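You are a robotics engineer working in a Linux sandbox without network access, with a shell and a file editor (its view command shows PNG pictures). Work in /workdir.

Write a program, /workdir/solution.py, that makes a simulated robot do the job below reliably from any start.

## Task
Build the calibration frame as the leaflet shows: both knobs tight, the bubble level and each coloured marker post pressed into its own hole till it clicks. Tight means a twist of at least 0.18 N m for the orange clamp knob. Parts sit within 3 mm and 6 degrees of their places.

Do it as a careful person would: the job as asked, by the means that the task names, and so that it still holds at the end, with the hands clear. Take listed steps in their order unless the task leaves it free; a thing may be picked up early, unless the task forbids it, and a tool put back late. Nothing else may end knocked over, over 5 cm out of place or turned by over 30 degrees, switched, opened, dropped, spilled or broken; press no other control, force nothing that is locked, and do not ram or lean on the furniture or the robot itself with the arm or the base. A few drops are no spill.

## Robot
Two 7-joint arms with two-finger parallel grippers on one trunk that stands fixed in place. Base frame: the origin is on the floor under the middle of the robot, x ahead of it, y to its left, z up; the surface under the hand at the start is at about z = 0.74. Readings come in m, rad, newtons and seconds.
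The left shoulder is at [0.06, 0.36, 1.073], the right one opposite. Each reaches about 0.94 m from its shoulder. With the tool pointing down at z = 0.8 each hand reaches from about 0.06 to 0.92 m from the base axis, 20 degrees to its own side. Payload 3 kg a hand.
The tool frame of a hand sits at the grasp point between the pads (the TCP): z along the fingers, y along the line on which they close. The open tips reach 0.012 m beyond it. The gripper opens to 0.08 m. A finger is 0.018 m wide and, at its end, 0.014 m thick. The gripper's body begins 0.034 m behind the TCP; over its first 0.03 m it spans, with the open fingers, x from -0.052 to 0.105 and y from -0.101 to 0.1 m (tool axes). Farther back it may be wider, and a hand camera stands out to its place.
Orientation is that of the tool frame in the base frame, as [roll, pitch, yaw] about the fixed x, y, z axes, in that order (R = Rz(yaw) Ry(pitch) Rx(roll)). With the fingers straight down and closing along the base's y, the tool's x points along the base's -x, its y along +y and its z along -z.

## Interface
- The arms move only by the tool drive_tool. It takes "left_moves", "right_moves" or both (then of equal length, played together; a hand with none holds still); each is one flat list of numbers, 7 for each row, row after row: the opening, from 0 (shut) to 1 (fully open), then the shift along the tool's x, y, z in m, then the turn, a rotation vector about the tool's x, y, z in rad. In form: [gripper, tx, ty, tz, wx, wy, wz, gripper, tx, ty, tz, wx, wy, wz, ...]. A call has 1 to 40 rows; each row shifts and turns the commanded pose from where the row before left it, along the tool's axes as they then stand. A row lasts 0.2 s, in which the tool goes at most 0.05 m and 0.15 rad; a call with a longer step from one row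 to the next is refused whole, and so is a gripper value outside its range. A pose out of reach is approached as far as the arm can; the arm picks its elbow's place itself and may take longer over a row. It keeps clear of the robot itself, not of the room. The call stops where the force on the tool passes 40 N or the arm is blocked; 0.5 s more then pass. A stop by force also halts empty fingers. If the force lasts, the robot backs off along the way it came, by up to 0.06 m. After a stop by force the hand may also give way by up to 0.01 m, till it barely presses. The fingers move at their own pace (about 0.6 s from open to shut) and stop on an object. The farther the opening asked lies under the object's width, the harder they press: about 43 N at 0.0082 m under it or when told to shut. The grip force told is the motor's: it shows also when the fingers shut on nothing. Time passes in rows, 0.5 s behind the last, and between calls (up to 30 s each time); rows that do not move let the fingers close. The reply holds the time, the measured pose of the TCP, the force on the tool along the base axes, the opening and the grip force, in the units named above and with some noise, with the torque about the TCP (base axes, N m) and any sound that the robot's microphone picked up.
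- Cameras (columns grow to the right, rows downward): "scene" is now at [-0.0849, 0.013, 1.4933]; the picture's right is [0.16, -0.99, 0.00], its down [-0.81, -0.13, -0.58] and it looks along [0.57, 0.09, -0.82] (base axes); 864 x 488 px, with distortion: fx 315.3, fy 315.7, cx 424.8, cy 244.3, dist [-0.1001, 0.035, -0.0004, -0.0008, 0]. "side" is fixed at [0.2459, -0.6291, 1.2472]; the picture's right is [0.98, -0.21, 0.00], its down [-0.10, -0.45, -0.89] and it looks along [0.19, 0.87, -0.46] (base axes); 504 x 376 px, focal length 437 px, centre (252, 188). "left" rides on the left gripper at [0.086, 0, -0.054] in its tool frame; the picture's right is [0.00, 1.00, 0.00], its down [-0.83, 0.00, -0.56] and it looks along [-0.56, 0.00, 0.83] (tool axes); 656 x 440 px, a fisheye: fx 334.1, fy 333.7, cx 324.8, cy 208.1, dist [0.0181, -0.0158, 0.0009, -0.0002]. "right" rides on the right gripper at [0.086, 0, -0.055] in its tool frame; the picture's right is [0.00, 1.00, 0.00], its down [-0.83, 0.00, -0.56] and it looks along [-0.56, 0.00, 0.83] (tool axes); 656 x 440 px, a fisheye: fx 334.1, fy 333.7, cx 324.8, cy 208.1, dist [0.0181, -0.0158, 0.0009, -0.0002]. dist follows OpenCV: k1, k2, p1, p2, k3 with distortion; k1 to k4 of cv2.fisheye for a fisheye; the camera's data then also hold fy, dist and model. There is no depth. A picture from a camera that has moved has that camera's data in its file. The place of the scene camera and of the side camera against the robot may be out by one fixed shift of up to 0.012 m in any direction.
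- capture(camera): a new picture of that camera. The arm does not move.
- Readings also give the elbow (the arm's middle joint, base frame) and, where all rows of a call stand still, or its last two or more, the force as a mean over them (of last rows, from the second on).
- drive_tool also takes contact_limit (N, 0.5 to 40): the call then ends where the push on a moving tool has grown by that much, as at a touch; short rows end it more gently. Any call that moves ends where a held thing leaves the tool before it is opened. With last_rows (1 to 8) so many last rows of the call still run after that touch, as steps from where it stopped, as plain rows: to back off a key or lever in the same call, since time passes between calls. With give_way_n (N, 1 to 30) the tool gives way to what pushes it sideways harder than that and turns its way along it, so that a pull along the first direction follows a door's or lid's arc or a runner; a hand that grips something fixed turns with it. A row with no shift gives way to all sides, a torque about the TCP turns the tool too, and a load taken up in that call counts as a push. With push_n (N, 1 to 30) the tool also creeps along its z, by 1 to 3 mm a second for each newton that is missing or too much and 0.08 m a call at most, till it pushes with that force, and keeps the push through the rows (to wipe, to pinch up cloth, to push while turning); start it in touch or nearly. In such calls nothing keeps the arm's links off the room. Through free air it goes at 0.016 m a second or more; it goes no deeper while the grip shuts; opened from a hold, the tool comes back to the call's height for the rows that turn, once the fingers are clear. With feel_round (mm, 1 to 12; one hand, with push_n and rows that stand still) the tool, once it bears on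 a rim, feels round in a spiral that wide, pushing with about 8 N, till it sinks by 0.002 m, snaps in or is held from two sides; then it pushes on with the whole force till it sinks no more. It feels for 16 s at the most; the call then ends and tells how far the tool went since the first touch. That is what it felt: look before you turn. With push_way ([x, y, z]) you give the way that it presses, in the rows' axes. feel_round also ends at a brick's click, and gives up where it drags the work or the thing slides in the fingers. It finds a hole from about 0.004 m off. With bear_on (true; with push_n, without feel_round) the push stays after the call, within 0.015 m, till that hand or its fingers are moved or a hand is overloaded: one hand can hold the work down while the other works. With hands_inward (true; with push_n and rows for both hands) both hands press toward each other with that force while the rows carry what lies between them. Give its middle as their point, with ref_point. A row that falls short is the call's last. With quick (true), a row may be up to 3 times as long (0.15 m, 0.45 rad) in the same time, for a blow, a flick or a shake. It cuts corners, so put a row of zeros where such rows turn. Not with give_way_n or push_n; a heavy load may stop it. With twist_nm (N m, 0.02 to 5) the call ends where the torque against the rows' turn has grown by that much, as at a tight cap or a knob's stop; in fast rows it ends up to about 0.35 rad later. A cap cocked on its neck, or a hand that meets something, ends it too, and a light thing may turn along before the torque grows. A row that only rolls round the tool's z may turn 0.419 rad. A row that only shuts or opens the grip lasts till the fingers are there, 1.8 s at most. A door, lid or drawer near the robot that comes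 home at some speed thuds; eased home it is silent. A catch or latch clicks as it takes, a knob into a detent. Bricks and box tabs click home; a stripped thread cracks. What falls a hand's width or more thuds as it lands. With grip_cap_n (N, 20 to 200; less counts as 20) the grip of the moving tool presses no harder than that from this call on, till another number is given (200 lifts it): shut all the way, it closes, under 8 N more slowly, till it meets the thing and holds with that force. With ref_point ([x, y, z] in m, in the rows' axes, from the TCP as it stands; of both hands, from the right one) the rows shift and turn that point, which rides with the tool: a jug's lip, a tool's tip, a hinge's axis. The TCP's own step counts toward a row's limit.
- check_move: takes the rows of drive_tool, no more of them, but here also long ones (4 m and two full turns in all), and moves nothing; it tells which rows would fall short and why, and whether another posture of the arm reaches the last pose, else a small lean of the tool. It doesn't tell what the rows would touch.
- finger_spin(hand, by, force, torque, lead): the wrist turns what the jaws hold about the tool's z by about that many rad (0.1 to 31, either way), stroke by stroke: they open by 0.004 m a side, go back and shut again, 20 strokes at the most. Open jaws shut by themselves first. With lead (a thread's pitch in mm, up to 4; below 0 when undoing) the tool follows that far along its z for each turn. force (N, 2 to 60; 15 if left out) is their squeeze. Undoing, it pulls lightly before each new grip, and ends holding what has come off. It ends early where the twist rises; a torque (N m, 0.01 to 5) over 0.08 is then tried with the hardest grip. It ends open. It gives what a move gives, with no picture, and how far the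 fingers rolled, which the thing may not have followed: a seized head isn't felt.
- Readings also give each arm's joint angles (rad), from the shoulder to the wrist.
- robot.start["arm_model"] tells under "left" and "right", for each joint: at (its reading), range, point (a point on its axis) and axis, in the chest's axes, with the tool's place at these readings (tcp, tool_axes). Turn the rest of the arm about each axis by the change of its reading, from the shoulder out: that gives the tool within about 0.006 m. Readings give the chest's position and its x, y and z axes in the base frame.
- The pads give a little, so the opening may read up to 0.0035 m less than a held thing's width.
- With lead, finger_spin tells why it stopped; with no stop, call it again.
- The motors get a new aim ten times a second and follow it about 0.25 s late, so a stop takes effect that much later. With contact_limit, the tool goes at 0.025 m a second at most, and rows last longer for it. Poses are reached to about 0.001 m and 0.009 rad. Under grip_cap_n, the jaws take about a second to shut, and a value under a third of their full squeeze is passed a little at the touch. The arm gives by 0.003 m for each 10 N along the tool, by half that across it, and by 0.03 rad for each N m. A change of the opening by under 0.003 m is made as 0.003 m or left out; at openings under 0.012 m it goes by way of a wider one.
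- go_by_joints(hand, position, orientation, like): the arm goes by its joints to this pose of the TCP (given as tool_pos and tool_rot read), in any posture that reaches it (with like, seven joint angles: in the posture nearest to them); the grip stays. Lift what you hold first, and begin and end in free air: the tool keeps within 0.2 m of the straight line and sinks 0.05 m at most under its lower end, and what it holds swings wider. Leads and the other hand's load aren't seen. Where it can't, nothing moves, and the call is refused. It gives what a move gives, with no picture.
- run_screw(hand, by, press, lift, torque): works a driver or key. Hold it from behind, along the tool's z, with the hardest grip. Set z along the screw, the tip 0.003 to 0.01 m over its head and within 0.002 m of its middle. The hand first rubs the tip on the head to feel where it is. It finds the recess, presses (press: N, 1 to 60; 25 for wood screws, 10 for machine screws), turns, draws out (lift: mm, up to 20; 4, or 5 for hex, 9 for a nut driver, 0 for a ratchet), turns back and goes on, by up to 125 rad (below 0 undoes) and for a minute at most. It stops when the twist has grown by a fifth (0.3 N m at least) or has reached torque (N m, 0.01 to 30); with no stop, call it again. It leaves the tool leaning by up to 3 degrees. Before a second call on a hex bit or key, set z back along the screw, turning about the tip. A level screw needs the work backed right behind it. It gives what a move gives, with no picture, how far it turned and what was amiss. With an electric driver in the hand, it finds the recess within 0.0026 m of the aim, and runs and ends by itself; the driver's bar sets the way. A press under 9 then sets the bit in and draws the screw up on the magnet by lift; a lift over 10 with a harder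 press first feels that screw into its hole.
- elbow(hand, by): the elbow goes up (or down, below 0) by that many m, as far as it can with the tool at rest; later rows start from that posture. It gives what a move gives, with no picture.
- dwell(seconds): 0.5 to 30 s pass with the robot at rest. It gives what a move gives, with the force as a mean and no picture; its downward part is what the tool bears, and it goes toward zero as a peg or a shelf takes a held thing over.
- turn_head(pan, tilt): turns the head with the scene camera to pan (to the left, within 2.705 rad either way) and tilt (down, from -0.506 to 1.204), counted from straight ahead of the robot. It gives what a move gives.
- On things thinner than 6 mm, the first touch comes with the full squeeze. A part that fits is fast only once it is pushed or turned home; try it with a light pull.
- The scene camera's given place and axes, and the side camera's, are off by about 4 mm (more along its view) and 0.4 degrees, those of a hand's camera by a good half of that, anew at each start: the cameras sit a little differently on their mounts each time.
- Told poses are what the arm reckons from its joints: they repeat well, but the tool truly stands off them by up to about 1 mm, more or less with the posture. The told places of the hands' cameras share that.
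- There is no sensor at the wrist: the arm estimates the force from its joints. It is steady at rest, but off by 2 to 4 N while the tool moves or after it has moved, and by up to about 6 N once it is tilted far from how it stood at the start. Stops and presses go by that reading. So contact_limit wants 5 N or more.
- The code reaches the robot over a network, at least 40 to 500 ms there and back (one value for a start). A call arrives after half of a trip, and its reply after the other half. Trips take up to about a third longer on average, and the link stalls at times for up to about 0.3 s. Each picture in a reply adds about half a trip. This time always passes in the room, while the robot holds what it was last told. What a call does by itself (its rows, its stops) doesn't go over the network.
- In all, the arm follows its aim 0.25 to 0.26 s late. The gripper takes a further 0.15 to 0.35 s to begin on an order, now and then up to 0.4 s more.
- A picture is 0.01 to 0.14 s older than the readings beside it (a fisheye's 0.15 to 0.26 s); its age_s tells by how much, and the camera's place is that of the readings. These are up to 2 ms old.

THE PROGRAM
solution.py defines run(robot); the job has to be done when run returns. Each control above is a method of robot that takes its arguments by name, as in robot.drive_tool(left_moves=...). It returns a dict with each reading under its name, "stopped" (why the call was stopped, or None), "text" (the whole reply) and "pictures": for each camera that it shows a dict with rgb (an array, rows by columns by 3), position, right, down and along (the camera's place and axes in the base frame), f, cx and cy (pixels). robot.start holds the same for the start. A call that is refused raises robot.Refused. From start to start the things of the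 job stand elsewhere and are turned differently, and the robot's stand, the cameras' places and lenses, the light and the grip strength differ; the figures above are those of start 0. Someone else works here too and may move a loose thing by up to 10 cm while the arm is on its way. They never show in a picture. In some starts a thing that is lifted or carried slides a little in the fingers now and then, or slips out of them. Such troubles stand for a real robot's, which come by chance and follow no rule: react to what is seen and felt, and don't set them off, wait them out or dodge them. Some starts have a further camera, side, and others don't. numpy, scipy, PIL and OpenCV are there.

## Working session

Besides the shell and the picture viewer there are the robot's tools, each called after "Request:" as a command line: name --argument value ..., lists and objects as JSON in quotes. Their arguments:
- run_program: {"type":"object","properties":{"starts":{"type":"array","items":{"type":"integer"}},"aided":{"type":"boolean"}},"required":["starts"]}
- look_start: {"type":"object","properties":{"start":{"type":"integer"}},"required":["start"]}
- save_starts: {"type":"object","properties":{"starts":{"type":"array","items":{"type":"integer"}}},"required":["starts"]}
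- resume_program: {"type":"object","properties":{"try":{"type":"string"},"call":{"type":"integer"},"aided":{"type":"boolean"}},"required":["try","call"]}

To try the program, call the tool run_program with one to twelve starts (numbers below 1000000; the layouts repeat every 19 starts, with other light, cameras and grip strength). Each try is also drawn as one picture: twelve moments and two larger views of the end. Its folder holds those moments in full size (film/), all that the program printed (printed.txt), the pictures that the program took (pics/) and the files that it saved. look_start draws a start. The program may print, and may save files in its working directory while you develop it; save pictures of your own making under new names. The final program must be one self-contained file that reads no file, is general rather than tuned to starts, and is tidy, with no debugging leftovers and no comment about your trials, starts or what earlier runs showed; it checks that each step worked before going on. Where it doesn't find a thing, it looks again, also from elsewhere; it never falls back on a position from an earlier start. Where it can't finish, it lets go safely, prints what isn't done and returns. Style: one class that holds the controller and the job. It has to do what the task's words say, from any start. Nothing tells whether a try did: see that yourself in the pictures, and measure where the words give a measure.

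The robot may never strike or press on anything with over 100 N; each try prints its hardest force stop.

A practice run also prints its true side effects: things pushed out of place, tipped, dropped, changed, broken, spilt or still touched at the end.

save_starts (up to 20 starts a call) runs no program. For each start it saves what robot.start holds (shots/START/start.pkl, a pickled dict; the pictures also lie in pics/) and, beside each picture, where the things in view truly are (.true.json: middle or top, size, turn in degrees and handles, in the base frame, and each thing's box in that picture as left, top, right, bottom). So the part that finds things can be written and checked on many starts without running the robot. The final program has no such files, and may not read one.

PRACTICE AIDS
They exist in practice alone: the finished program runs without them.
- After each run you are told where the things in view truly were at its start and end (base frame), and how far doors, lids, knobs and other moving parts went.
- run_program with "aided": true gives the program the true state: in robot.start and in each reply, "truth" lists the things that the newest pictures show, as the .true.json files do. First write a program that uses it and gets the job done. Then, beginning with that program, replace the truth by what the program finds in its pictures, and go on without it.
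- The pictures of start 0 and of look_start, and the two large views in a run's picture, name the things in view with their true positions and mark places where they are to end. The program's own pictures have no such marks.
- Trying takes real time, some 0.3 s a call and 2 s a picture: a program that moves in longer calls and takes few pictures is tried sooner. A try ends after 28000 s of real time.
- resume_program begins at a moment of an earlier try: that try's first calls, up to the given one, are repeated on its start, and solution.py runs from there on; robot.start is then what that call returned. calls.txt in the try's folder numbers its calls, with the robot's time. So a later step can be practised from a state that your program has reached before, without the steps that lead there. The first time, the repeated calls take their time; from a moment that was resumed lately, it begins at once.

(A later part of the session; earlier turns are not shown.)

Request:
run_program --starts '[17,18,19,21,22,24,26,27]' --aided true

```text
start 17: the program ran to its end; ended at 2183 s after 1263 calls; force stops 0; side effects: none; picture: runs/037_start17/film.png
truly, at the start (base frame, m): steel corner piece middle [0.537, -0.048, 0.758], turned 51.0 degrees; long frame arm middle [0.629, 0.3, 0.753], turned -98.0 degrees; short frame arm middle [0.53, 0.246, 0.753], turned -76.0 degrees; orange clamp knob middle [0.372, -0.075, 0.746], turned -137.0 degrees; orange clamp knob middle [0.574, -0.464, 0.746], turned -163.0 degrees; bubble level middle [0.496, -0.199, 0.75], turned 56.0 degrees; yellow marker post middle [0.661, -0.101, 0.748], turned 84.0 degrees; red marker post middle [0.497, -0.33, 0.791], turned 180.0 degrees; green marker post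 middle [0.411, -0.179, 0.748], turned 9.0 degrees; blue marker post middle [0.593, -0.33, 0.797], turned 180.0 degrees; white marker post middle [0.641, -0.33, 0.785], turned 180.0 degrees; calibration frame leaflet middle [0.84, 0.042, 0.873], turned -101.0 degrees; white spacer middle [0.445, -0.625, 0.753], turned -90.0 degrees
truly, at the end (base frame, m): steel corner piece middle [0.555, -0.082, 0.759], turned 73.0 degrees; long frame arm middle [0.612, 0.009, 0.753], turned 75.0 degrees; short frame arm middle [0.48, -0.093, 0.753], turned 165.0 degrees; orange clamp knob middle [0.595, -0.053, 0.772], turned 106.0 degrees; orange clamp knob middle [0.51, -0.1, 0.772], turned 34.0 degrees; bubble level middle [0.576, -0.12, 0.764], turned 63.0 degrees; yellow marker post middle [0.623, 0.048, 0.791], turned -76.0 degrees; red marker post middle [0.424, -0.078, 0.803], turned -122.0 degrees; green marker post middle [0.463, -0.088, 0.785], turned -84.0 degrees; blue marker post middle [0.637, 0.1, 0.809], turned -136.0 degrees; white marker post middle [0.572, 0.013, 0.748], turned 43.0 degrees; white spacer middle [0.445, -0.625, 0.753], turned -90.0 degrees; white spacer middle [0.445, -0.68, 0.753], turned -90.0 degrees; battery pack middle [0.535, -0.65, 0.751], turned -90.0 degrees
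Setback: the long arm slipped out of the fingers.
Setback: the short arm slipped out of the fingers.
Setback: the first knob slipped out of the fingers.
Setback: the second knob slipped out of the fingers.
Setback: the level slipped out of the fingers.
Setback: the red post slipped out of the fingers.
Setback: the frame is not where it was.
Setback: the white post is not held as it should be.
Setback: the white post is not held as it should be.
Setback: the white post is not held as it should be.
Setback: the white post is not held as it should be.
Setback: the white post is not held as it should be.
Setback: the white post is not held as it should be.
Setback: the white post is not held as it should be.
Setback: the white post is not held as it should be.
Setback: the white post is not held as it should be.
Setback: the white post is not held as it should be.
Setback: the white post is not held as it should be.
Setback: the white post is not held as it should be.
Setback: the white post is not held as it should be.
Setback: the white post is not held as it should be.
Setback: the white post is not held as it should be.
Setback: the white post is not held as it should be.
Setback: the white post is not held as it should be.
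Setback: the white post is not held as it should be.
Setback: the white post is not held as it should be.
Not done: the white post is not fitted.
calls 1263 pics 166 sim 2183 real 2599 cpu 207 asides 23

start 18: the program ran to its end; ended at 1636 s after 700 calls; force stops 0; side effects: none; picture: runs/037_start18/film.png
truly, at the start (base frame, m): steel corner piece middle [0.571, 0.084, 0.758], turned 7.0 degrees; long frame arm middle [0.661, 0.411, 0.753], turned -170.0 degrees; short frame arm middle [0.735, 0.221, 0.753], turned -33.0 degrees; orange clamp knob middle [0.465, -0.081, 0.746], turned -126.0 degrees; orange clamp knob middle [0.775, -0.015, 0.746], turned 54.0 degrees; bubble level middle [0.495, -0.269, 0.75], turned -123.0 degrees; yellow marker post middle [0.66, -0.19, 0.748], turned 161.0 degrees; red marker post middle [0.547, -0.23, 0.791], turned 180.0 degrees; green marker post middle [0.67, -0.061, 0.748], turned 55.0 degrees; blue marker post middle [0.643, -0.23, 0.797], turned 180.0 degrees; white marker post middle [0.691, -0.23, 0.785], turned 180.0 degrees; white spacer middle [0.495, -0.525, 0.753], turned -90.0 degrees; battery pack middle [0.585, -0.55, 0.751], turned -90.0 degrees
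truly, at the end (base frame, m): steel corner piece middle [0.549, 0.022, 0.759], turned 103.0 degrees; long frame arm middle [0.555, 0.13, 0.753], turned 103.0 degrees; short frame arm middle [0.49, -0.024, 0.753], turned -167.0 degrees; orange clamp knob middle [0.519, -0.017, 0.772], turned -139.0 degrees; orange clamp knob middle [0.57, 0.066, 0.772], turned -21.0 degrees; bubble level middle [0.442, -0.28, 0.75], turned -88.0 degrees; yellow marker post middle [0.66, -0.19, 0.748], turned 161.0 degrees; red marker post middle [0.547, -0.23, 0.791], turned 180.0 degrees; green marker post middle [0.67, -0.061, 0.748], turned 55.0 degrees; blue marker post middle [0.643, -0.23, 0.797], turned 180.0 degrees; white marker post middle [0.691, -0.23, 0.785], turned 180.0 degrees; white spacer middle [0.495, -0.525, 0.753], turned -90.0 degrees; white spacer middle [0.495, -0.58, 0.753], turned -90.0 degrees; battery pack middle [0.585, -0.55, 0.751], turned -90.0 degrees
Setback: the corner slipped out of the fingers.
Setback: the long arm slipped out of the fingers.
Setback: the short arm slipped out of the fingers.
Setback: the first knob slipped out of the fingers.
Setback: the second knob slipped out of the fingers.
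Setback: the level slipped out of the fingers.
Setback: the level is not to be seen.
Setback: the level is not to be seen.
Setback: the level is not to be seen.
'stuck: Setback: the level is not to be seen.'
calls 700 pics 113 sim 1636 real 2202 cpu 252 asides 3

start 19: the program ran to its end; ended at 1665 s after 914 calls; force stops 0; side effects: none; picture: runs/037_start19/film.png
truly, at the start (base frame, m): steel corner piece middle [0.472, 0.091, 0.758], turned -19.0 degrees; long frame arm middle [0.497, 0.421, 0.753], turned -169.0 degrees; short frame arm middle [0.581, 0.203, 0.753], turned 93.0 degrees; orange clamp knob middle [0.638, -0.062, 0.746], turned -18.0 degrees; orange clamp knob middle [0.433, 0.245, 0.746], turned 123.0 degrees; bubble level middle [0.559, -0.128, 0.75], turned 56.0 degrees; yellow marker post middle [0.47, -0.094, 0.748], turned -140.0 degrees; red marker post middle [0.447, -0.18, 0.791], turned 180.0 degrees; green marker post middle [0.333, -0.087, 0.748], turned 146.0 degrees; blue marker post middle [0.543, -0.18, 0.797], turned 180.0 degrees; white marker post middle [0.591, -0.18, 0.785], turned 180.0 degrees; calibration frame leaflet middle [0.829, 0.103, 0.873], turned -92.0 degrees
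truly, at the end (base frame, m): steel corner piece middle [0.523, 0.04, 0.759], turned 104.0 degrees; long frame arm middle [0.527, 0.147, 0.753], turned 105.0 degrees; short frame arm middle [0.464, -0.007, 0.753], turned -166.0 degrees; orange clamp knob middle [0.543, 0.084, 0.772], turned -105.0 degrees; orange clamp knob middle [0.493, 0.001, 0.772], turned 63.0 degrees; bubble level middle [0.56, 0.017, 0.764], turned 99.0 degrees; yellow marker post middle [0.517, 0.187, 0.791], turned -61.0 degrees; red marker post middle [0.407, -0.022, 0.803], turned 165.0 degrees; green marker post middle [0.446, -0.012, 0.785], turned 98.0 degrees; blue marker post middle [0.503, 0.238, 0.809], turned -106.0 degrees; white marker post middle [0.529, 0.138, 0.797], turned -151.0 degrees; white spacer middle [0.395, -0.53, 0.753], turned -90.0 degrees; white spacer middle [0.395, -0.475, 0.753], turned -90.0 degrees; battery pack middle [0.485, -0.5, 0.751], turned -90.0 degrees; gear motor middle [0.485, -0.623, 0.752], turned 90.0 degrees; motor board middle [0.575, -0.5, 0.749], turned -90.0 degrees
Setback: the corner slipped out of the fingers.
Setback: the long arm slipped out of the fingers.
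Setback: the first knob slipped out of the fingers.
Setback: the second knob slipped out of the fingers.
Setback: the level slipped out of the fingers.
calls 914 pics 122 sim 1665 real 2210 cpu 190 asides 3

start 21: the program ran to its end; ended at 3543 s after 2542 calls; force stops 0; side effects: none; picture: runs/037_start21/film.png
truly, at the start (base frame, m): steel corner piece middle [0.632, 0.019, 0.758], turned -174.0 degrees; long frame arm middle [0.672, 0.282, 0.753], turned 60.0 degrees; short frame arm middle [0.505, 0.021, 0.753], turned 100.0 degrees; orange clamp knob middle [0.524, 0.234, 0.746], turned 82.0 degrees; orange clamp knob middle [0.786, 0.149, 0.746], turned -162.0 degrees; bubble level middle [0.834, -0.157, 0.75], turned 131.0 degrees; yellow marker post middle [0.583, -0.136, 0.748], turned 20.0 degrees; red marker post middle [0.597, -0.28, 0.791], turned 180.0 degrees; green marker post middle [0.573, -0.38, 0.748], turned -121.0 degrees; blue marker post middle [0.693, -0.28, 0.797], turned 180.0 degrees; white marker post middle [0.741, -0.28, 0.785], turned 180.0 degrees; calibration frame leaflet middle [0.942, 0.106, 0.873], turned -89.0 degrees; white spacer middle [0.545, -0.575, 0.753], turned -90.0 degrees; white spacer middle [0.545, -0.63, 0.753], turned -90.0 degrees; battery pack middle [0.635, -0.6, 0.751], turned -90.0 degrees
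truly, at the end (base frame, m): steel corner piece middle [0.593, -0.018, 0.758], turned 119.0 degrees; long frame arm middle [0.569, 0.088, 0.753], turned 119.0 degrees; short frame arm middle [0.547, -0.078, 0.753], turned -151.0 degrees; orange clamp knob middle [0.568, -0.016, 0.746], turned 80.0 degrees; orange clamp knob middle [0.601, 0.03, 0.778], turned -179.0 degrees; bubble level middle [0.834, -0.157, 0.75], turned 131.0 degrees; yellow marker post middle [0.654, -0.14, 0.749], turned -89.0 degrees; red marker post middle [0.597, -0.28, 0.791], turned 180.0 degrees; green marker post middle [0.573, -0.38, 0.748], turned -121.0 degrees; blue marker post middle [0.693, -0.28, 0.797], turned 180.0 degrees; white marker post middle [0.741, -0.28, 0.785], turned 180.0 degrees; white spacer middle [0.545, -0.575, 0.753], turned -90.0 degrees; white spacer middle [0.545, -0.63, 0.753], turned -90.0 degrees
Setback: the first knob slipped out of the fingers.
Setback: the second knob slipped out of the fingers.
Setback: the yellow post slipped out of the fingers.
Not done: the second knob is not fitted; the level is not fitted; the green post is not fitted; the red post i
calls 2542 pics 280 sim 3543 real 2816 cpu 266 asides 115

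start 22: the program ran to its end; ended at 642 s after 299 calls; force stops 0; side effects: none; picture: runs/037_start22/film.png
truly, at the start (base frame, m): steel corner piece middle [0.752, 0.173, 0.758], turned -118.0 degrees; long frame arm middle [0.769, 0.538, 0.753], turned 156.0 degrees; short frame arm middle [0.71, 0.359, 0.753], turned -53.0 degrees; orange clamp knob middle [0.619, 0.198, 0.746], turned 14.0 degrees; orange clamp knob middle [0.659, 0.04, 0.746], turned -3.0 degrees; bubble level middle [0.788, 0.053, 0.75], turned -86.0 degrees; yellow marker post middle [0.753, -0.093, 0.748], turned 166.0 degrees; red marker post middle [0.647, -0.13, 0.791], turned 180.0 degrees; green marker post middle [0.546, 0.237, 0.748], turned 132.0 degrees; blue marker post middle [0.743, -0.13, 0.797], turned 180.0 degrees; white marker post middle [0.791, -0.13, 0.785], turned 180.0 degrees; white spacer middle [0.595, -0.425, 0.753], turned -90.0 degrees; battery pack middle [0.685, -0.45, 0.751], turned -90.0 degrees; motor board middle [0.775, -0.45, 0.749], turned -90.0 degrees; white spacer middle [0.595, -0.48, 0.753], turned -90.0 degrees; gear motor middle [0.685, -0.573, 0.752], turned 90.0 degrees
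truly, at the end (base frame, m): steel corner piece middle [0.689, 0.138, 0.758], turned -120.0 degrees; long frame arm middle [0.611, 0.063, 0.753], turned -120.0 degrees; short frame arm middle [0.809, 0.264, 0.753], turned -34.0 degrees; orange clamp knob middle [0.619, 0.198, 0.746], turned 14.0 degrees; orange clamp knob middle [0.659, 0.04, 0.746], turned -3.0 degrees; bubble level middle [0.788, 0.053, 0.75], turned -86.0 degrees; yellow marker post middle [0.753, -0.093, 0.748], turned 166.0 degrees; red marker post middle [0.647, -0.13, 0.791], turned 180.0 degrees; green marker post middle [0.546, 0.237, 0.748], turned 132.0 degrees; blue marker post middle [0.743, -0.13, 0.797], turned 180.0 degrees; white marker post middle [0.791, -0.13, 0.785], turned 180.0 degrees
Setback: the corner slipped out of the fingers.
Setback: the long arm slipped out of the fingers.
Setback: the short arm slipped out of the fingers.
Setback: the short arm is not to be seen.
Setback: the short arm is not to be seen.
Setback: the short arm is not to be seen.
'stuck: Setback: the short arm is not to be seen.'
calls 299 pics 66 sim 642 real 879 cpu 270 asides 0

start 24: the program ran to its end; ended at 591 s after 297 calls; force stops 0; side effects: none; picture: runs/037_start24/film.png
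truly, at the start (base frame, m): steel corner piece middle [0.657, 0.186, 0.758], turned -172.0 degrees; long frame arm middle [0.505, 0.391, 0.753], turned 174.0 degrees; short frame arm middle [0.615, 0.306, 0.753], turned 163.0 degrees; orange clamp knob middle [0.573, -0.12, 0.746], turned -9.0 degrees; orange clamp knob middle [0.463, 0.039, 0.746], turned -74.0 degrees; bubble level middle [0.394, 0.069, 0.75], turned 7.0 degrees; yellow marker post middle [0.45, -0.055, 0.748], turned 42.0 degrees; red marker post middle [0.497, -0.18, 0.791], turned 180.0 degrees; green marker post middle [0.54, 0.063, 0.748], turned -31.0 degrees; blue marker post middle [0.593, -0.18, 0.797], turned 180.0 degrees; white marker post middle [0.641, -0.18, 0.785], turned 180.0 degrees; calibration frame leaflet middle [0.855, 0.116, 0.873], turned -96.0 degrees
truly, at the end (base frame, m): steel corner piece middle [0.623, 0.058, 0.758], turned 135.0 degrees; long frame arm middle [0.554, 0.287, 0.753], turned 154.0 degrees; short frame arm middle [0.615, 0.306, 0.753], turned 163.0 degrees; orange clamp knob middle [0.573, -0.12, 0.746], turned -9.0 degrees; orange clamp knob middle [0.463, 0.039, 0.746], turned -74.0 degrees; bubble level middle [0.394, 0.069, 0.75], turned 7.0 degrees; yellow marker post middle [0.45, -0.055, 0.748], turned 42.0 degrees; red marker post middle [0.497, -0.18, 0.791], turned 180.0 degrees; green marker post middle [0.54, 0.063, 0.748], turned -31.0 degrees; blue marker post middle [0.593, -0.18, 0.797], turned 180.0 degrees; white marker post middle [0.641, -0.18, 0.785], turned 180.0 degrees; white spacer middle [0.445, -0.53, 0.753], turned -90.0 degrees; white spacer middle [0.445, -0.475, 0.753], turned -90.0 degrees; battery pack middle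 [0.535, -0.5, 0.751], turned -90.0 degrees; gear motor middle [0.535, -0.623, 0.752], turned 90.0 degrees
Setback: the corner slipped out of the fingers.
Setback: the corner slipped out of the fingers.
Setback: the long arm slipped out of the fingers.
Setback: neither hand can move the long arm.
Setback: neither hand can move the long arm.
Setback: neither hand can move the long arm.
'stuck: Setback: neither hand can move the long arm.'
calls 297 pics 65 sim 591 real 718 cpu 180 asides 3

start 26: the program ran to its end; ended at 4560 s after 2942 calls; force stops 0; side effects: none; picture: runs/037_start26/film.png
truly, at the start (base frame, m): steel corner piece middle [0.605, 0.124, 0.758], turned 84.0 degrees; long frame arm middle [0.574, 0.416, 0.753], turned -150.0 degrees; short frame arm middle [0.628, 0.257, 0.753], turned 4.0 degrees; orange clamp knob middle [0.5, 0.16, 0.746], turned 52.0 degrees; orange clamp knob middle [0.647, -0.046, 0.746], turned 85.0 degrees; bubble level middle [0.437, -0.258, 0.75], turned -63.0 degrees; yellow marker post middle [0.488, 0.077, 0.748], turned -16.0 degrees; red marker post middle [0.547, -0.18, 0.791], turned 180.0 degrees; green marker post middle [0.556, -0.018, 0.748], turned 32.0 degrees; blue marker post middle [0.643, -0.18, 0.797], turned -180.0 degrees; white marker post middle [0.691, -0.18, 0.785], turned -180.0 degrees; calibration frame leaflet middle [0.892, 0.189, 0.873], turned -80.0 degrees; white spacer middle [0.495, -0.475, 0.753], turned -90.0 degrees; battery pack middle [0.585, -0.5, 0.751], turned -90.0 degrees; motor board middle [0.675, -0.5, 0.749], turned -90.0 degrees
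truly, at the end (base frame, m): steel corner piece middle [0.604, 0.062, 0.759], turned -136.0 degrees; long frame arm middle [0.509, 0.011, 0.753], turned -135.0 degrees; short frame arm middle [0.675, 0.035, 0.753], turned -44.0 degrees; orange clamp knob middle [0.652, 0.056, 0.772], turned 59.0 degrees; orange clamp knob middle [0.555, 0.057, 0.772], turned 28.0 degrees; bubble level middle [0.48, 0.16, 0.75], turned -64.0 degrees; yellow marker post middle [0.493, 0.24, 0.748], turned 89.0 degrees; red marker post middle [0.547, -0.18, 0.791], turned 180.0 degrees; green marker post middle [0.558, 0.018, 0.748], turned 114.0 degrees; blue marker post middle [0.643, -0.18, 0.797], turned -180.0 degrees; white marker post middle [0.691, -0.18, 0.785], turned -180.0 degrees; white spacer middle [0.495, -0.53, 0.753], turned -90.0 degrees; white spacer middle [0.495, -0.475, 0.753], turned -90.0 degrees
Setback: the corner slipped out of the fingers.
Setback: the long arm slipped out of the fingers.
Setback: the first knob slipped out of the fingers.
Setback: the second knob slipped out of the fingers.
Setback: the level slipped out of the fingers.
Setback: the level is not to be seen.
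Setback: the level is not to be seen.
Setback: the green post slipped out of the fingers.
Setback: the level is not to be seen.
Setback: the level is not to be seen.
Setback: the yellow post slipped out of the fingers.
Setback: the level slipped out of the fingers.
Not done: the level is not fitted; the green post is not fitted; the red post is not fitted; the yellow post i
calls 2942 pics 361 sim 4560 real 4178 cpu 435 asides 106

start 27: the program ran to its end; ended at 1300 s after 559 calls; force stops 0; side effects: none; picture: runs/037_start27/film.png
truly, at the start (base frame, m): steel corner piece middle [0.594, 0.12, 0.758], turned 74.0 degrees; long frame arm middle [0.68, 0.448, 0.753], turned 105.0 degrees; short frame arm middle [0.495, 0.305, 0.753], turned 32.0 degrees; orange clamp knob middle [0.532, -0.047, 0.746], turned -165.0 degrees; orange clamp knob middle [0.47, 0.154, 0.746], turned 30.0 degrees; bubble level middle [0.679, -0.018, 0.75], turned -30.0 degrees; yellow marker post middle [0.479, 0.081, 0.748], turned 124.0 degrees; red marker post middle [0.547, -0.18, 0.791], turned 180.0 degrees; green marker post middle [0.633, -0.081, 0.748], turned 174.0 degrees; blue marker post middle [0.643, -0.18, 0.797], turned 180.0 degrees; white marker post middle [0.691, -0.18, 0.785], turned 180.0 degrees; calibration frame leaflet middle [0.846, 0.145, 0.873], turned -88.0 degrees
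truly, at the end (base frame, m): steel corner piece middle [0.605, 0.077, 0.758], turned -135.0 degrees; long frame arm middle [0.634, 0.303, 0.753], turned 5.0 degrees; short frame arm middle [0.495, 0.305, 0.753], turned 33.0 degrees; orange clamp knob middle [0.532, -0.047, 0.746], turned -165.0 degrees; orange clamp knob middle [0.47, 0.154, 0.746], turned 30.0 degrees; bubble level middle [0.679, -0.018, 0.75], turned -30.0 degrees; yellow marker post middle [0.496, -0.296, 0.748], turned -95.0 degrees; red marker post middle [0.547, -0.18, 0.791], turned 180.0 degrees; green marker post middle [0.633, -0.081, 0.748], turned 174.0 degrees; blue marker post middle [0.643, -0.18, 0.797], turned 180.0 degrees; white marker post middle [0.691, -0.18, 0.785], turned 180.0 degrees; white spacer middle [0.495, -0.53, 0.753], turned -90.0 degrees; white spacer middle [0.495, -0.475, 0.753], turned -90.0 degrees
Setback: the long arm slipped out of the fingers.
Setback: the long arm is not to be seen.
Setback: the long arm is not to be seen.
Setback: neither hand can move the long arm.
Setback: the long arm is not to be seen.
Setback: the long arm is not to be seen.
Setback: neither hand can move the long arm.
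Setback: the long arm is not to be seen.
Setback: the long arm is not to be seen.
Setback: neither hand can move the long arm.
Setback: neither hand can move the long arm.
Setback: neither hand can move the long arm.
'stuck: Setback: neither hand can move the long arm.'
calls 559 pics 129 sim 1300 real 1393 cpu 485 asides 6
```

```bash
cd /workdir; ls; ls dev; wc -l dev/*.py; cat dev/build.sh
```

```text
dev
pics
runs
shots
solution.py
start0
truth.txt
a_model.py
b_vision.py
base.py
build.sh
c.py
c_plan.py
cam.py
d_robot.py
g1.py
g2.py
g3.py
g4.py
geo.py
layouts.py
m_arm.py
m_chaos.py
m_knob.py
m_play.py
m_posts.py
par1.pkl
par2.pkl
par3.pkl
s.py
t1.py
t10.py
t11.py
t12.py
t13.py
t14.py
t15.py
t16.py
t17.py
t18.py
t19.py
t2.py
t20.py
t21.py
t22.py
t23.py
t24.py
t25.py
t26.py
t27.py
t28.py
t3.py
t4.py
t5.py
t6.py
t7.py
t8.py
t9.py
tools.py
trailer.py
v.py
z.py
   381 dev/a_model.py
   506 dev/b_vision.py
    88 dev/base.py
     7 dev/c.py
   314 dev/c_plan.py
    40 dev/cam.py
   562 dev/d_robot.py
    14 dev/g1.py
    35 dev/g2.py
    13 dev/g3.py
    20 dev/g4.py
    73 dev/geo.py
    14 dev/layouts.py
     8 dev/m_arm.py
    28 dev/m_chaos.py
    32 dev/m_knob.py
    17 dev/m_play.py
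     3 dev/m_posts.py
     9 dev/s.py
    17 dev/t1.py
    17 dev/t10.py
    17 dev/t11.py
    14 dev/t12.py
    14 dev/t13.py
    13 dev/t14.py
    13 dev/t15.py
    17 dev/t16.py
    18 dev/t17.py
    28 dev/t18.py
    12 dev/t19.py
    13 dev/t2.py
    15 dev/t20.py
    21 dev/t21.py
    11 dev/t22.py
    10 dev/t23.py
    13 dev/t24.py
    17 dev/t25.py
    10 dev/t26.py
     9 dev/t27.py
    21 dev/t28.py
    15 dev/t3.py
    15 dev/t4.py
    12 dev/t5.py
    16 dev/t6.py
    37 dev/t7.py
     8 dev/t8.py
     9 dev/t9.py
    65 dev/tools.py
    91 dev/trailer.py
     6 dev/v.py
    15 dev/z.py
  2773 total
#!/bin/bash
cd /workdir
cat dev/a_model.py dev/b_vision.py dev/c_plan.py dev/d_robot.py > solution.py
if [ "$1" != final ]; then cat dev/trailer.py >> solution.py; [ -n "$1" ] && cat "$1" >> solution.py; fi
python -c "import solution" && wc -l solution.py
```

```bash
cd /workdir; cat dev/a_model.py
```

```text
"""Builds the calibration frame: corner piece, two arms, two knobs, bubble level and five posts.

The hand cameras find every part by fitting a model of it to their pictures. The corner piece is
put where both arms can work on the whole frame, and the parts follow in the leaflet's order.
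Lengths are in metres, angles in radians, and poses are 4 x 4 matrices.
"""
from collections import namedtuple
from contextlib import suppress
from functools import lru_cache
from itertools import product
from types import SimpleNamespace

import cv2
import numpy as np
from scipy.ndimage import distance_transform_edt, gaussian_filter1d
from scipy.spatial import cKDTree
from scipy.spatial.transform import Rotation

TABLE = 0.74
HANDS = ("left", "right")
SIDE = {"left": 1, "right": -1}
OTHER = {"left": "right", "right": "left"}
EX, EY, EZ = np.eye(3)
SAME = np.eye(4)
DOWN = np.diag([-1.0, 1.0, -1.0, 1.0])


def changed(record, **values):
    return SimpleNamespace(**vars(record) | values)


# ---------------------------------------------------------------- poses

def pose(place=(0, 0, 0), turn=(0, 0, 0)):
    """A pose from a place and either a rotation vector or a matrix of axes."""
    out = np.eye(4)
    turn = np.asarray(turn, float)
    out[:3, :3] = turn if turn.ndim == 2 else cv2.Rodrigues(turn)[0]
    out[:3, 3] = place
    return out


def flat(x, y, z, yaw=0.0):
    """Level poses; the arguments may be arrays."""
    x, y, z, yaw = np.broadcast_arrays(x, y, z, yaw)
    out = np.tile(SAME, x.shape + (1, 1))
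    out[..., 0, 0] = out[..., 1, 1] = np.cos(yaw)
    out[..., 0, 1], out[..., 1, 0] = -np.sin(yaw), np.sin(yaw)
    out[..., :3, 3] = np.stack([x, y, z], -1)
    return out


def inverse(frames):
    return np.linalg.inv(frames)


def moved(frames, shift):
    out = frames.copy()
    out[..., :3, 3] += shift
    return out


def carry(frames, points):
    """Points given in one or many frames, in the axes those frames are given in."""
    points = np.asarray(points, float)
    origins = frames[..., :3, 3] if points.ndim == 1 else frames[..., None, :3, 3]
    return points @ np.swapaxes(frames[..., :3, :3], -1, -2) + origins


def turn_of(frame):
    return Rotation.from_matrix(frame[:3, :3]).as_rotvec()


def yaw_of(frames):
    return np.arctan2(frames[..., 1, 0], frames[..., 0, 0])


def is_upright(frame):
    return frame[2, 2] > 0.7


def norm(vectors):
    return np.sqrt(np.square(vectors).sum(-1))


def unit(vectors):
    return vectors / (norm(vectors)[..., None] + 1e-12)


def wrap(angle):
    return (angle + np.pi) % (2 * np.pi) - np.pi


def gap_between(first, second):
    """How far two poses are apart, with a turn counted at a finger's length."""
    return norm(first[:3, 3] - second[:3, 3]) + 0.04 * norm(turn_of(inverse(first) @ second))


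def ramp(value, zero, one):
    return np.clip((value - zero) / (one - zero), 0, 1)


def grid(*axes):
    return np.stack(np.meshgrid(*axes, indexing="ij"), -1).reshape(-1, len(axes))


def spokes(count, first=0.0, last=2 * np.pi):
    angles = first + (np.arange(count) + 0.5) * (last - first) / count
    return np.stack([np.cos(angles), np.sin(angles), 0 * angles], 1)


# ---------------------------------------------------------------- solids

Solid = namedtuple("Solid", "kind centre half colour")
ROUND_AXES = {"box": 0, "rod": 2, "ball": 3}


def box(x, y, z, colour=None):
    limits = np.sort([x, y, z], axis=1)
    return Solid("box", limits.mean(1), np.diff(limits)[:, 0] / 2, colour)


def rod(radius, low, high, colour=None, x=0.0, y=0.0):
    half = np.array([radius, radius, (high - low) / 2])
    return Solid("rod", np.array([x, y, (low + high) / 2]), half, colour)


def ball(radius, z, colour=None):
    return Solid("ball", z * EZ, np.full(3, radius), colour)


def span(solid, eye, rays, grow):
    """Where the rays from the eye enter and leave the solid; they miss it if not near < far."""
    start, half, axes = eye - solid.centre, solid.half + grow, ROUND_AXES[solid.kind]
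    rays = np.where(np.abs(rays) < 1e-9, 1e-9, rays)
    low, high = (-half - start) / rays, (half - start) / rays
    near, far = np.minimum(low, high).max(-1), np.maximum(low, high).min(-1)
    if axes:
        rays, start = rays[..., :axes], start[:axes]
        a, b = (rays * rays).sum(-1), rays @ start
        root = np.sqrt(np.maximum(b * b - a * (start @ start - half[0] ** 2), 0))
        near, far = np.maximum(near, (-b - root) / a), np.minimum(far, (-b + root) / a)
    return near, far


def hidden(points, eye, blockers, grow=0.0015):
    """Which points lie behind one of the (pose, solids) blockers as seen from the eye."""
    out = np.zeros(points.shape[:-1], bool)
    for frame, solids in blockers:
        start, rays = (eye - frame[:3, 3]) @ frame[:3, :3], (points - eye) @ frame[:3, :3]
        for solid in solids:
            near, far = span(solid, start, rays, grow)
            out |= (near < far) & (near < 1) & (near > 0)
    return out


def distance(solid, points):
    """Distance of points from the solid, zero inside it."""
    offset = np.abs(points - solid.centre)
    if solid.kind == "ball":
        return np.maximum(norm(offset) - solid.half[0], 0)
    if solid.kind == "rod":
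        offset = np.stack([norm(offset[..., :2]), offset[..., 2]], -1)
    return norm(np.maximum(offset - solid.half[-offset.shape[-1]:], 0))


def skin(solid, pitch, grow=0.0):
    """Points on the surface of the solid."""
    half, axes = solid.half + grow, ROUND_AXES[solid.kind]
    points = grid(*(np.linspace(-h, h, int(2 * h / pitch) + 2) for h in half))
    points = points[np.isclose(np.abs(points), half).any(1)]
    if axes:
        points[:, :axes] = unit(points[:, :axes]) * np.abs(points[:, :axes]).max(1, keepdims=True)
    return points + solid.centre


# ---------------------------------------------------------------- the kit

Mark = namedtuple("Mark", "colour points along outward")
Probe = namedtuple("Probe", "colour points test")
Shape = namedtuple("Shape", "solids marks probes rests")

PLATE, SOCKET_TOP, BAR_TOP, STUD_TOP = 0.014, 0.022, 0.026, 0.037
DOWEL, STUD, BAR_START, BAR_HALF = 0.037, 0.069, 0.024, 0.013
HUB, WHEEL, KNOB_HEIGHT, LEVEL_HEIGHT = 0.004, 0.0274, 0.013, 0.020
PITCH, THREAD, TIGHT = 0.001, 0.006, 0.18
PIN, COLLAR, BALL = 0.0095, 0.026, 0.0095
RACK_TOP, RACK_HOLES = 0.014, 0.048 * np.arange(-2, 3)
ARMS = {"long arm": (0.245, 0.0), "short arm": (0.175, np.pi / 2)}
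KNOBS = {"first knob": "long arm", "second knob": "short arm"}
POSTS = {"green post": ("short arm", 0.118, 0.058), "red post": ("short arm", 0.158, 0.093),
         "yellow post": ("long arm", 0.175, 0.070), "white post": ("long arm", 0.125, 0.081),
         "blue post": ("long arm", 0.228, 0.106)}
STEPS = (("long arm",), ("short arm",), tuple(KNOBS), ("level",), ("green post", "red post"),
         ("yellow post", "blue post", "white post"))
PARTS = sum(STEPS, ())
LEAFLETS = ("leaflet", "other leaflet")


def circle(colour, centre, radius, directions, side=1):
    """A level arc with the colour inside it, or outside it if side is -1."""
    return Mark(colour, centre + radius * directions, np.cross(EZ, directions), side * directions)


def line(colour, start, end, outward):
    """A straight edge with the colour on the side away from outward."""
    start, end = np.array(start, float), np.array(end, float)
    count = int(np.clip(norm(end - start) / 0.003, 3, 30))
    points = start + np.linspace(0.06, 0.94, count)[:, None] * (end - start)
    return Mark(colour, points, np.tile(unit(end - start), (count, 1)), np.tile(outward, (count, 1)))


def outline(colour, corners, z):
    corners = np.array([(x, y, z) for x, y in corners])
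    return [line(colour, a, b, np.cross(unit(b - a), EZ)) for a, b in zip(corners, np.roll(corners, -1, 0))]


def patch(colour, points):
    """Points that have to show the colour."""
    return Probe(colour, np.array(points, float)[:, None], "has")


def halo(colour, marks, every, gap):
    """Places beside the edges that must not show the colour both at their top and on the table."""
    points = np.vstack([(mark.points + gap * mark.outward)[every // 3::every] for mark in marks])
    return Probe(colour, np.stack([points, points * (1, 1, 0)], 1), "lacks")


def colour_of(post):
    return post.split()[0]


def by_ball(post):
    """Whether a post's stem is too short for the pads."""
    return POSTS[post][2] < 0.066


def corner_shape():
    solids = [box((-0.025, 0.086), (-0.025, 0.025), (0, PLATE)), box((-0.025, 0.025), (0.025, 0.086), (0, PLATE)),
              box((0.025, 0.0375), (0.025, 0.0375), (0, PLATE)), rod(0.0185, PLATE, SOCKET_TOP)]
    for x, y in np.eye(2):
        solids += [rod(0.003, PLATE, SOCKET_TOP, None, x * DOWEL, y * DOWEL),
                   rod(0.003, PLATE, STUD_TOP, None, x * STUD, y * STUD)]
    marks = outline("grey", [(-0.025, -0.025), (0.086, -0.025), (0.086, 0.025), (0.05, 0.025),
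                             (0.025, 0.05), (0.025, 0.086), (-0.025, 0.086)], PLATE)
    leg = grid((0.019, 0.05, 0.08, -0.019), (0.019, -0.019), [PLATE])
    probes = [patch("grey", np.vstack([leg, leg[2:6, [1, 0, 2]]])), halo("grey", marks, 8, 0.006)]
    return Shape(solids, marks, probes, [SAME])


def arm_shape(name):
    end, wide = ARMS[name][0], (-BAR_HALF, BAR_HALF)
    feet = (0.095, end - 0.007)
    solids = [box((BAR_START, end), wide, (PLATE, BAR_TOP), "black")]
    solids += [box((x - 0.006, x + 0.006), wide, (0, PLATE), "black") for x in feet]
    marks, rings = [], []
    for post, (arm, x, _) in POSTS.items():
        if arm == name:
            centre = np.array([x, 0, BAR_TOP])
            ends = np.vstack([spokes(8, -0.8, 0.8), -spokes(8, -0.8, 0.8)])
            marks += [circle("bright", centre, 0.0084, spokes(28), -1), circle("bright", centre, 0.0107, ends)]
            rings.append(patch(colour_of(post), centre + 0.0095 * spokes(6)))
    bar = grid(np.roll(np.linspace(BAR_START + 0.006, end - 0.004, 7), -2), (-0.007, 0.007), [0.02])
    sides = outline("black", [(BAR_START, -BAR_HALF), (end, -BAR_HALF), (end, BAR_HALF), (BAR_START, BAR_HALF)], BAR_TOP)
    rests = [SAME] + [pose(BAR_HALF * EZ, roll * EX) for roll in (-np.pi / 2, np.pi / 2)]
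    probes = [patch("black", bar), halo("black", sides, 5, 0.006), patch("black", grid(feet, (-0.007, 0.007), [0.006]))]
    return Shape(solids, marks, probes + rings, rests)


def post_shape(name):
    length, colour = POSTS[name][2], colour_of(name)
    solids = [rod(0.0073, PIN, COLLAR, colour), rod(0.004, COLLAR, length - 2 * BALL + 0.001, colour),
              ball(BALL, length - BALL, "grey"), rod(0.0028, 0, PIN)]
    body = np.r_[0.018, 0.013, 0.023, np.linspace(0.03, length - 0.024, 3)]
    around = 0.016 * spokes(6) + (COLLAR + length - 2 * BALL) / 2 * EZ
    probes = [patch(colour, body[:, None] * EZ), patch("grey", (length - BALL) * EZ + 0.005 * spokes(4)),
              Probe(colour.replace("white", "grey"), around[:, None], "lacks")]
    slope = (BALL - 0.0073) / (length - BALL - PIN)
    return Shape(solids, [], probes, [pose((0.0073 - slope * PIN) * EZ, (np.pi / 2 - slope) * EY)])


def knob_shape():
    top = KNOB_HEIGHT * EZ
    probes = [patch("orange", top + 0.009 * spokes(8)), halo("orange", [circle("", top, WHEEL / 2, spokes(8))], 1, 0.005)]
    solids = [rod(WHEEL / 2, HUB, KNOB_HEIGHT, "orange"), rod(0.009, 0, HUB)]
    return Shape(solids, [circle("black", top, 0.0031, spokes(12))], probes, [SAME])


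def level_shape():
    vial = circle("lime", LEVEL_HEIGHT * EZ, 0.0105, spokes(36))
    probes = [patch("lime", LEVEL_HEIGHT * EZ + 0.007 * spokes(8)), halo("lime", [vial], 4, 0.005)]
    return Shape([rod(0.013, 0, LEVEL_HEIGHT)], [vial], probes, [SAME])


def rack_shape():
    sides = outline("wood", [(-0.128, -0.019), (0.128, -0.019), (0.128, 0.019), (-0.128, 0.019)], RACK_TOP)
    probes = [patch("wood", grid((0.024, -0.122, -0.072, 0.072, 0.122), (-0.012, 0.012), [RACK_TOP])),
              halo("wood", sides, 6, 0.006)]
    return Shape([box((-0.128, 0.128), (-0.019, 0.019), (0, RACK_TOP), "wood")], [], probes, [SAME])


def leaflet_shape():
    """The sheet stands along z of its own frame and rests leaning back."""
    marks = [line("grey", (0, y, 0), (0, y + 0.14, 0), -EZ) for y in (-0.21, -0.07, 0.07)]
    marks += [line("grey", (0, y, 0), (0, y, 0.12), np.sign(y) * EY) for y in (-0.21, 0.21)]
    foot = grid([0], np.roll(np.linspace(-0.2, 0.2, 11), 6), [0.01])
    flank = grid([0], (-0.2, 0.2), (0.01, 0.04, 0.07))
    before = foot - (0.007, 0, 0.02)
    probes = [Probe("grey", np.stack([foot, before], 1), "step"), patch("table", before),
              Probe("grey", np.stack([flank, flank * (1, 1.11, 1)], 1), "step")]
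    return Shape([box((0, 0.004), (-0.21, 0.21), (0, 0.33))], marks, probes, [pose(turn=0.61 * EY)])


def pads_shape():
    """The edges of the dark pads of a wide open hand, in the tool's frame turned upside down."""
    marks = []
    for side in (-1, 1):
        flip = np.array([1, side, 1])
        for start, end, outward in (((-0.009, 0.0491, 0.004), (-0.009, 0.049, -0.008), EY),
                                    ((0.007, 0.0483, 0.0052), (-0.006, 0.0483, 0.0052), EY),
                                    ((-0.009, 0.043, -0.0095), (-0.009, 0.048, -0.0095), -EZ)):
            marks.append(line("dark", flip * start, flip * end, flip * outward))
    return Shape([], marks, [], [])


SHAPES = {"corner": corner_shape(), "level": level_shape(), "rack": rack_shape(), "pads": pads_shape(),
          **{name: arm_shape(name) for name in ARMS}, **{name: knob_shape() for name in KNOBS},
          **{name: post_shape(name) for name in POSTS}, **{name: leaflet_shape() for name in LEAFLETS}}


@lru_cache(None)
def cloud(name, pitch=0.005):
    return np.vstack([skin(solid, pitch) for solid in SHAPES[name].solids])


@lru_cache(None)
def middle_of(name):
    return cloud(name).mean(0) if name in ARMS or name == "corner" else cloud(name).mean(0) * EZ


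def base_of(name):
    """The part that this one is fitted to."""
    return POSTS[name][0] if name in POSTS else "corner"


def seat_of(name):
    """Where a part belongs, in the frame of the part it is fitted to."""
    if name in ARMS:
        return flat(0, 0, 0, ARMS[name][1])
    if name in POSTS:
        return pose((POSTS[name][1], 0, BAR_TOP - PIN))
    if name in KNOBS:
        return seat_of(KNOBS[name]) @ pose((STUD, 0, BAR_TOP))
    return pose(PLATE * EZ)


def assembled(corner, names=PARTS):
    """The poses of the corner piece and of these parts once they are fitted."""
    poses = {"corner": corner}
    for name in PARTS:
        poses[name] = poses[base_of(name)] @ seat_of(name)
    return {name: poses[name] for name in ("corner", *names)}


PAD = 0.0035 * EZ


def finger_solids(opening):
    solids = []
    for side in (-1, 1):
        gap = side * opening / 2
        solids += [box((-0.009, 0.009), (gap, gap + side * 0.014), (-0.005, 0.012)),
                   box((-0.01, 0.01), (gap + side * 0.008, gap + side * 0.021), (-0.015, -0.005)),
                   box((-0.011, 0.011), (gap + side * 0.011, gap + side * 0.027), (-0.034, -0.015))]
    return solids


PALM = [box((-0.021, 0.021), (-0.104, 0.104), (-0.05, -0.034)), box((-0.031, 0.031), (-0.104, 0.104), (-0.125, -0.05)),
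        box((-0.053, -0.02), (-0.019, 0.019), (-0.083, -0.043)), box((-0.047, 0.047), (-0.09, 0.09), (-0.165, -0.105)),
        rod(0.055, -0.3, -0.165)]
CAMERA = [box((0.07, 0.112), (-0.017, 0.017), (-0.082, -0.046)), box((0.025, 0.08), (-0.006, 0.006), (-0.098, -0.066))]
```

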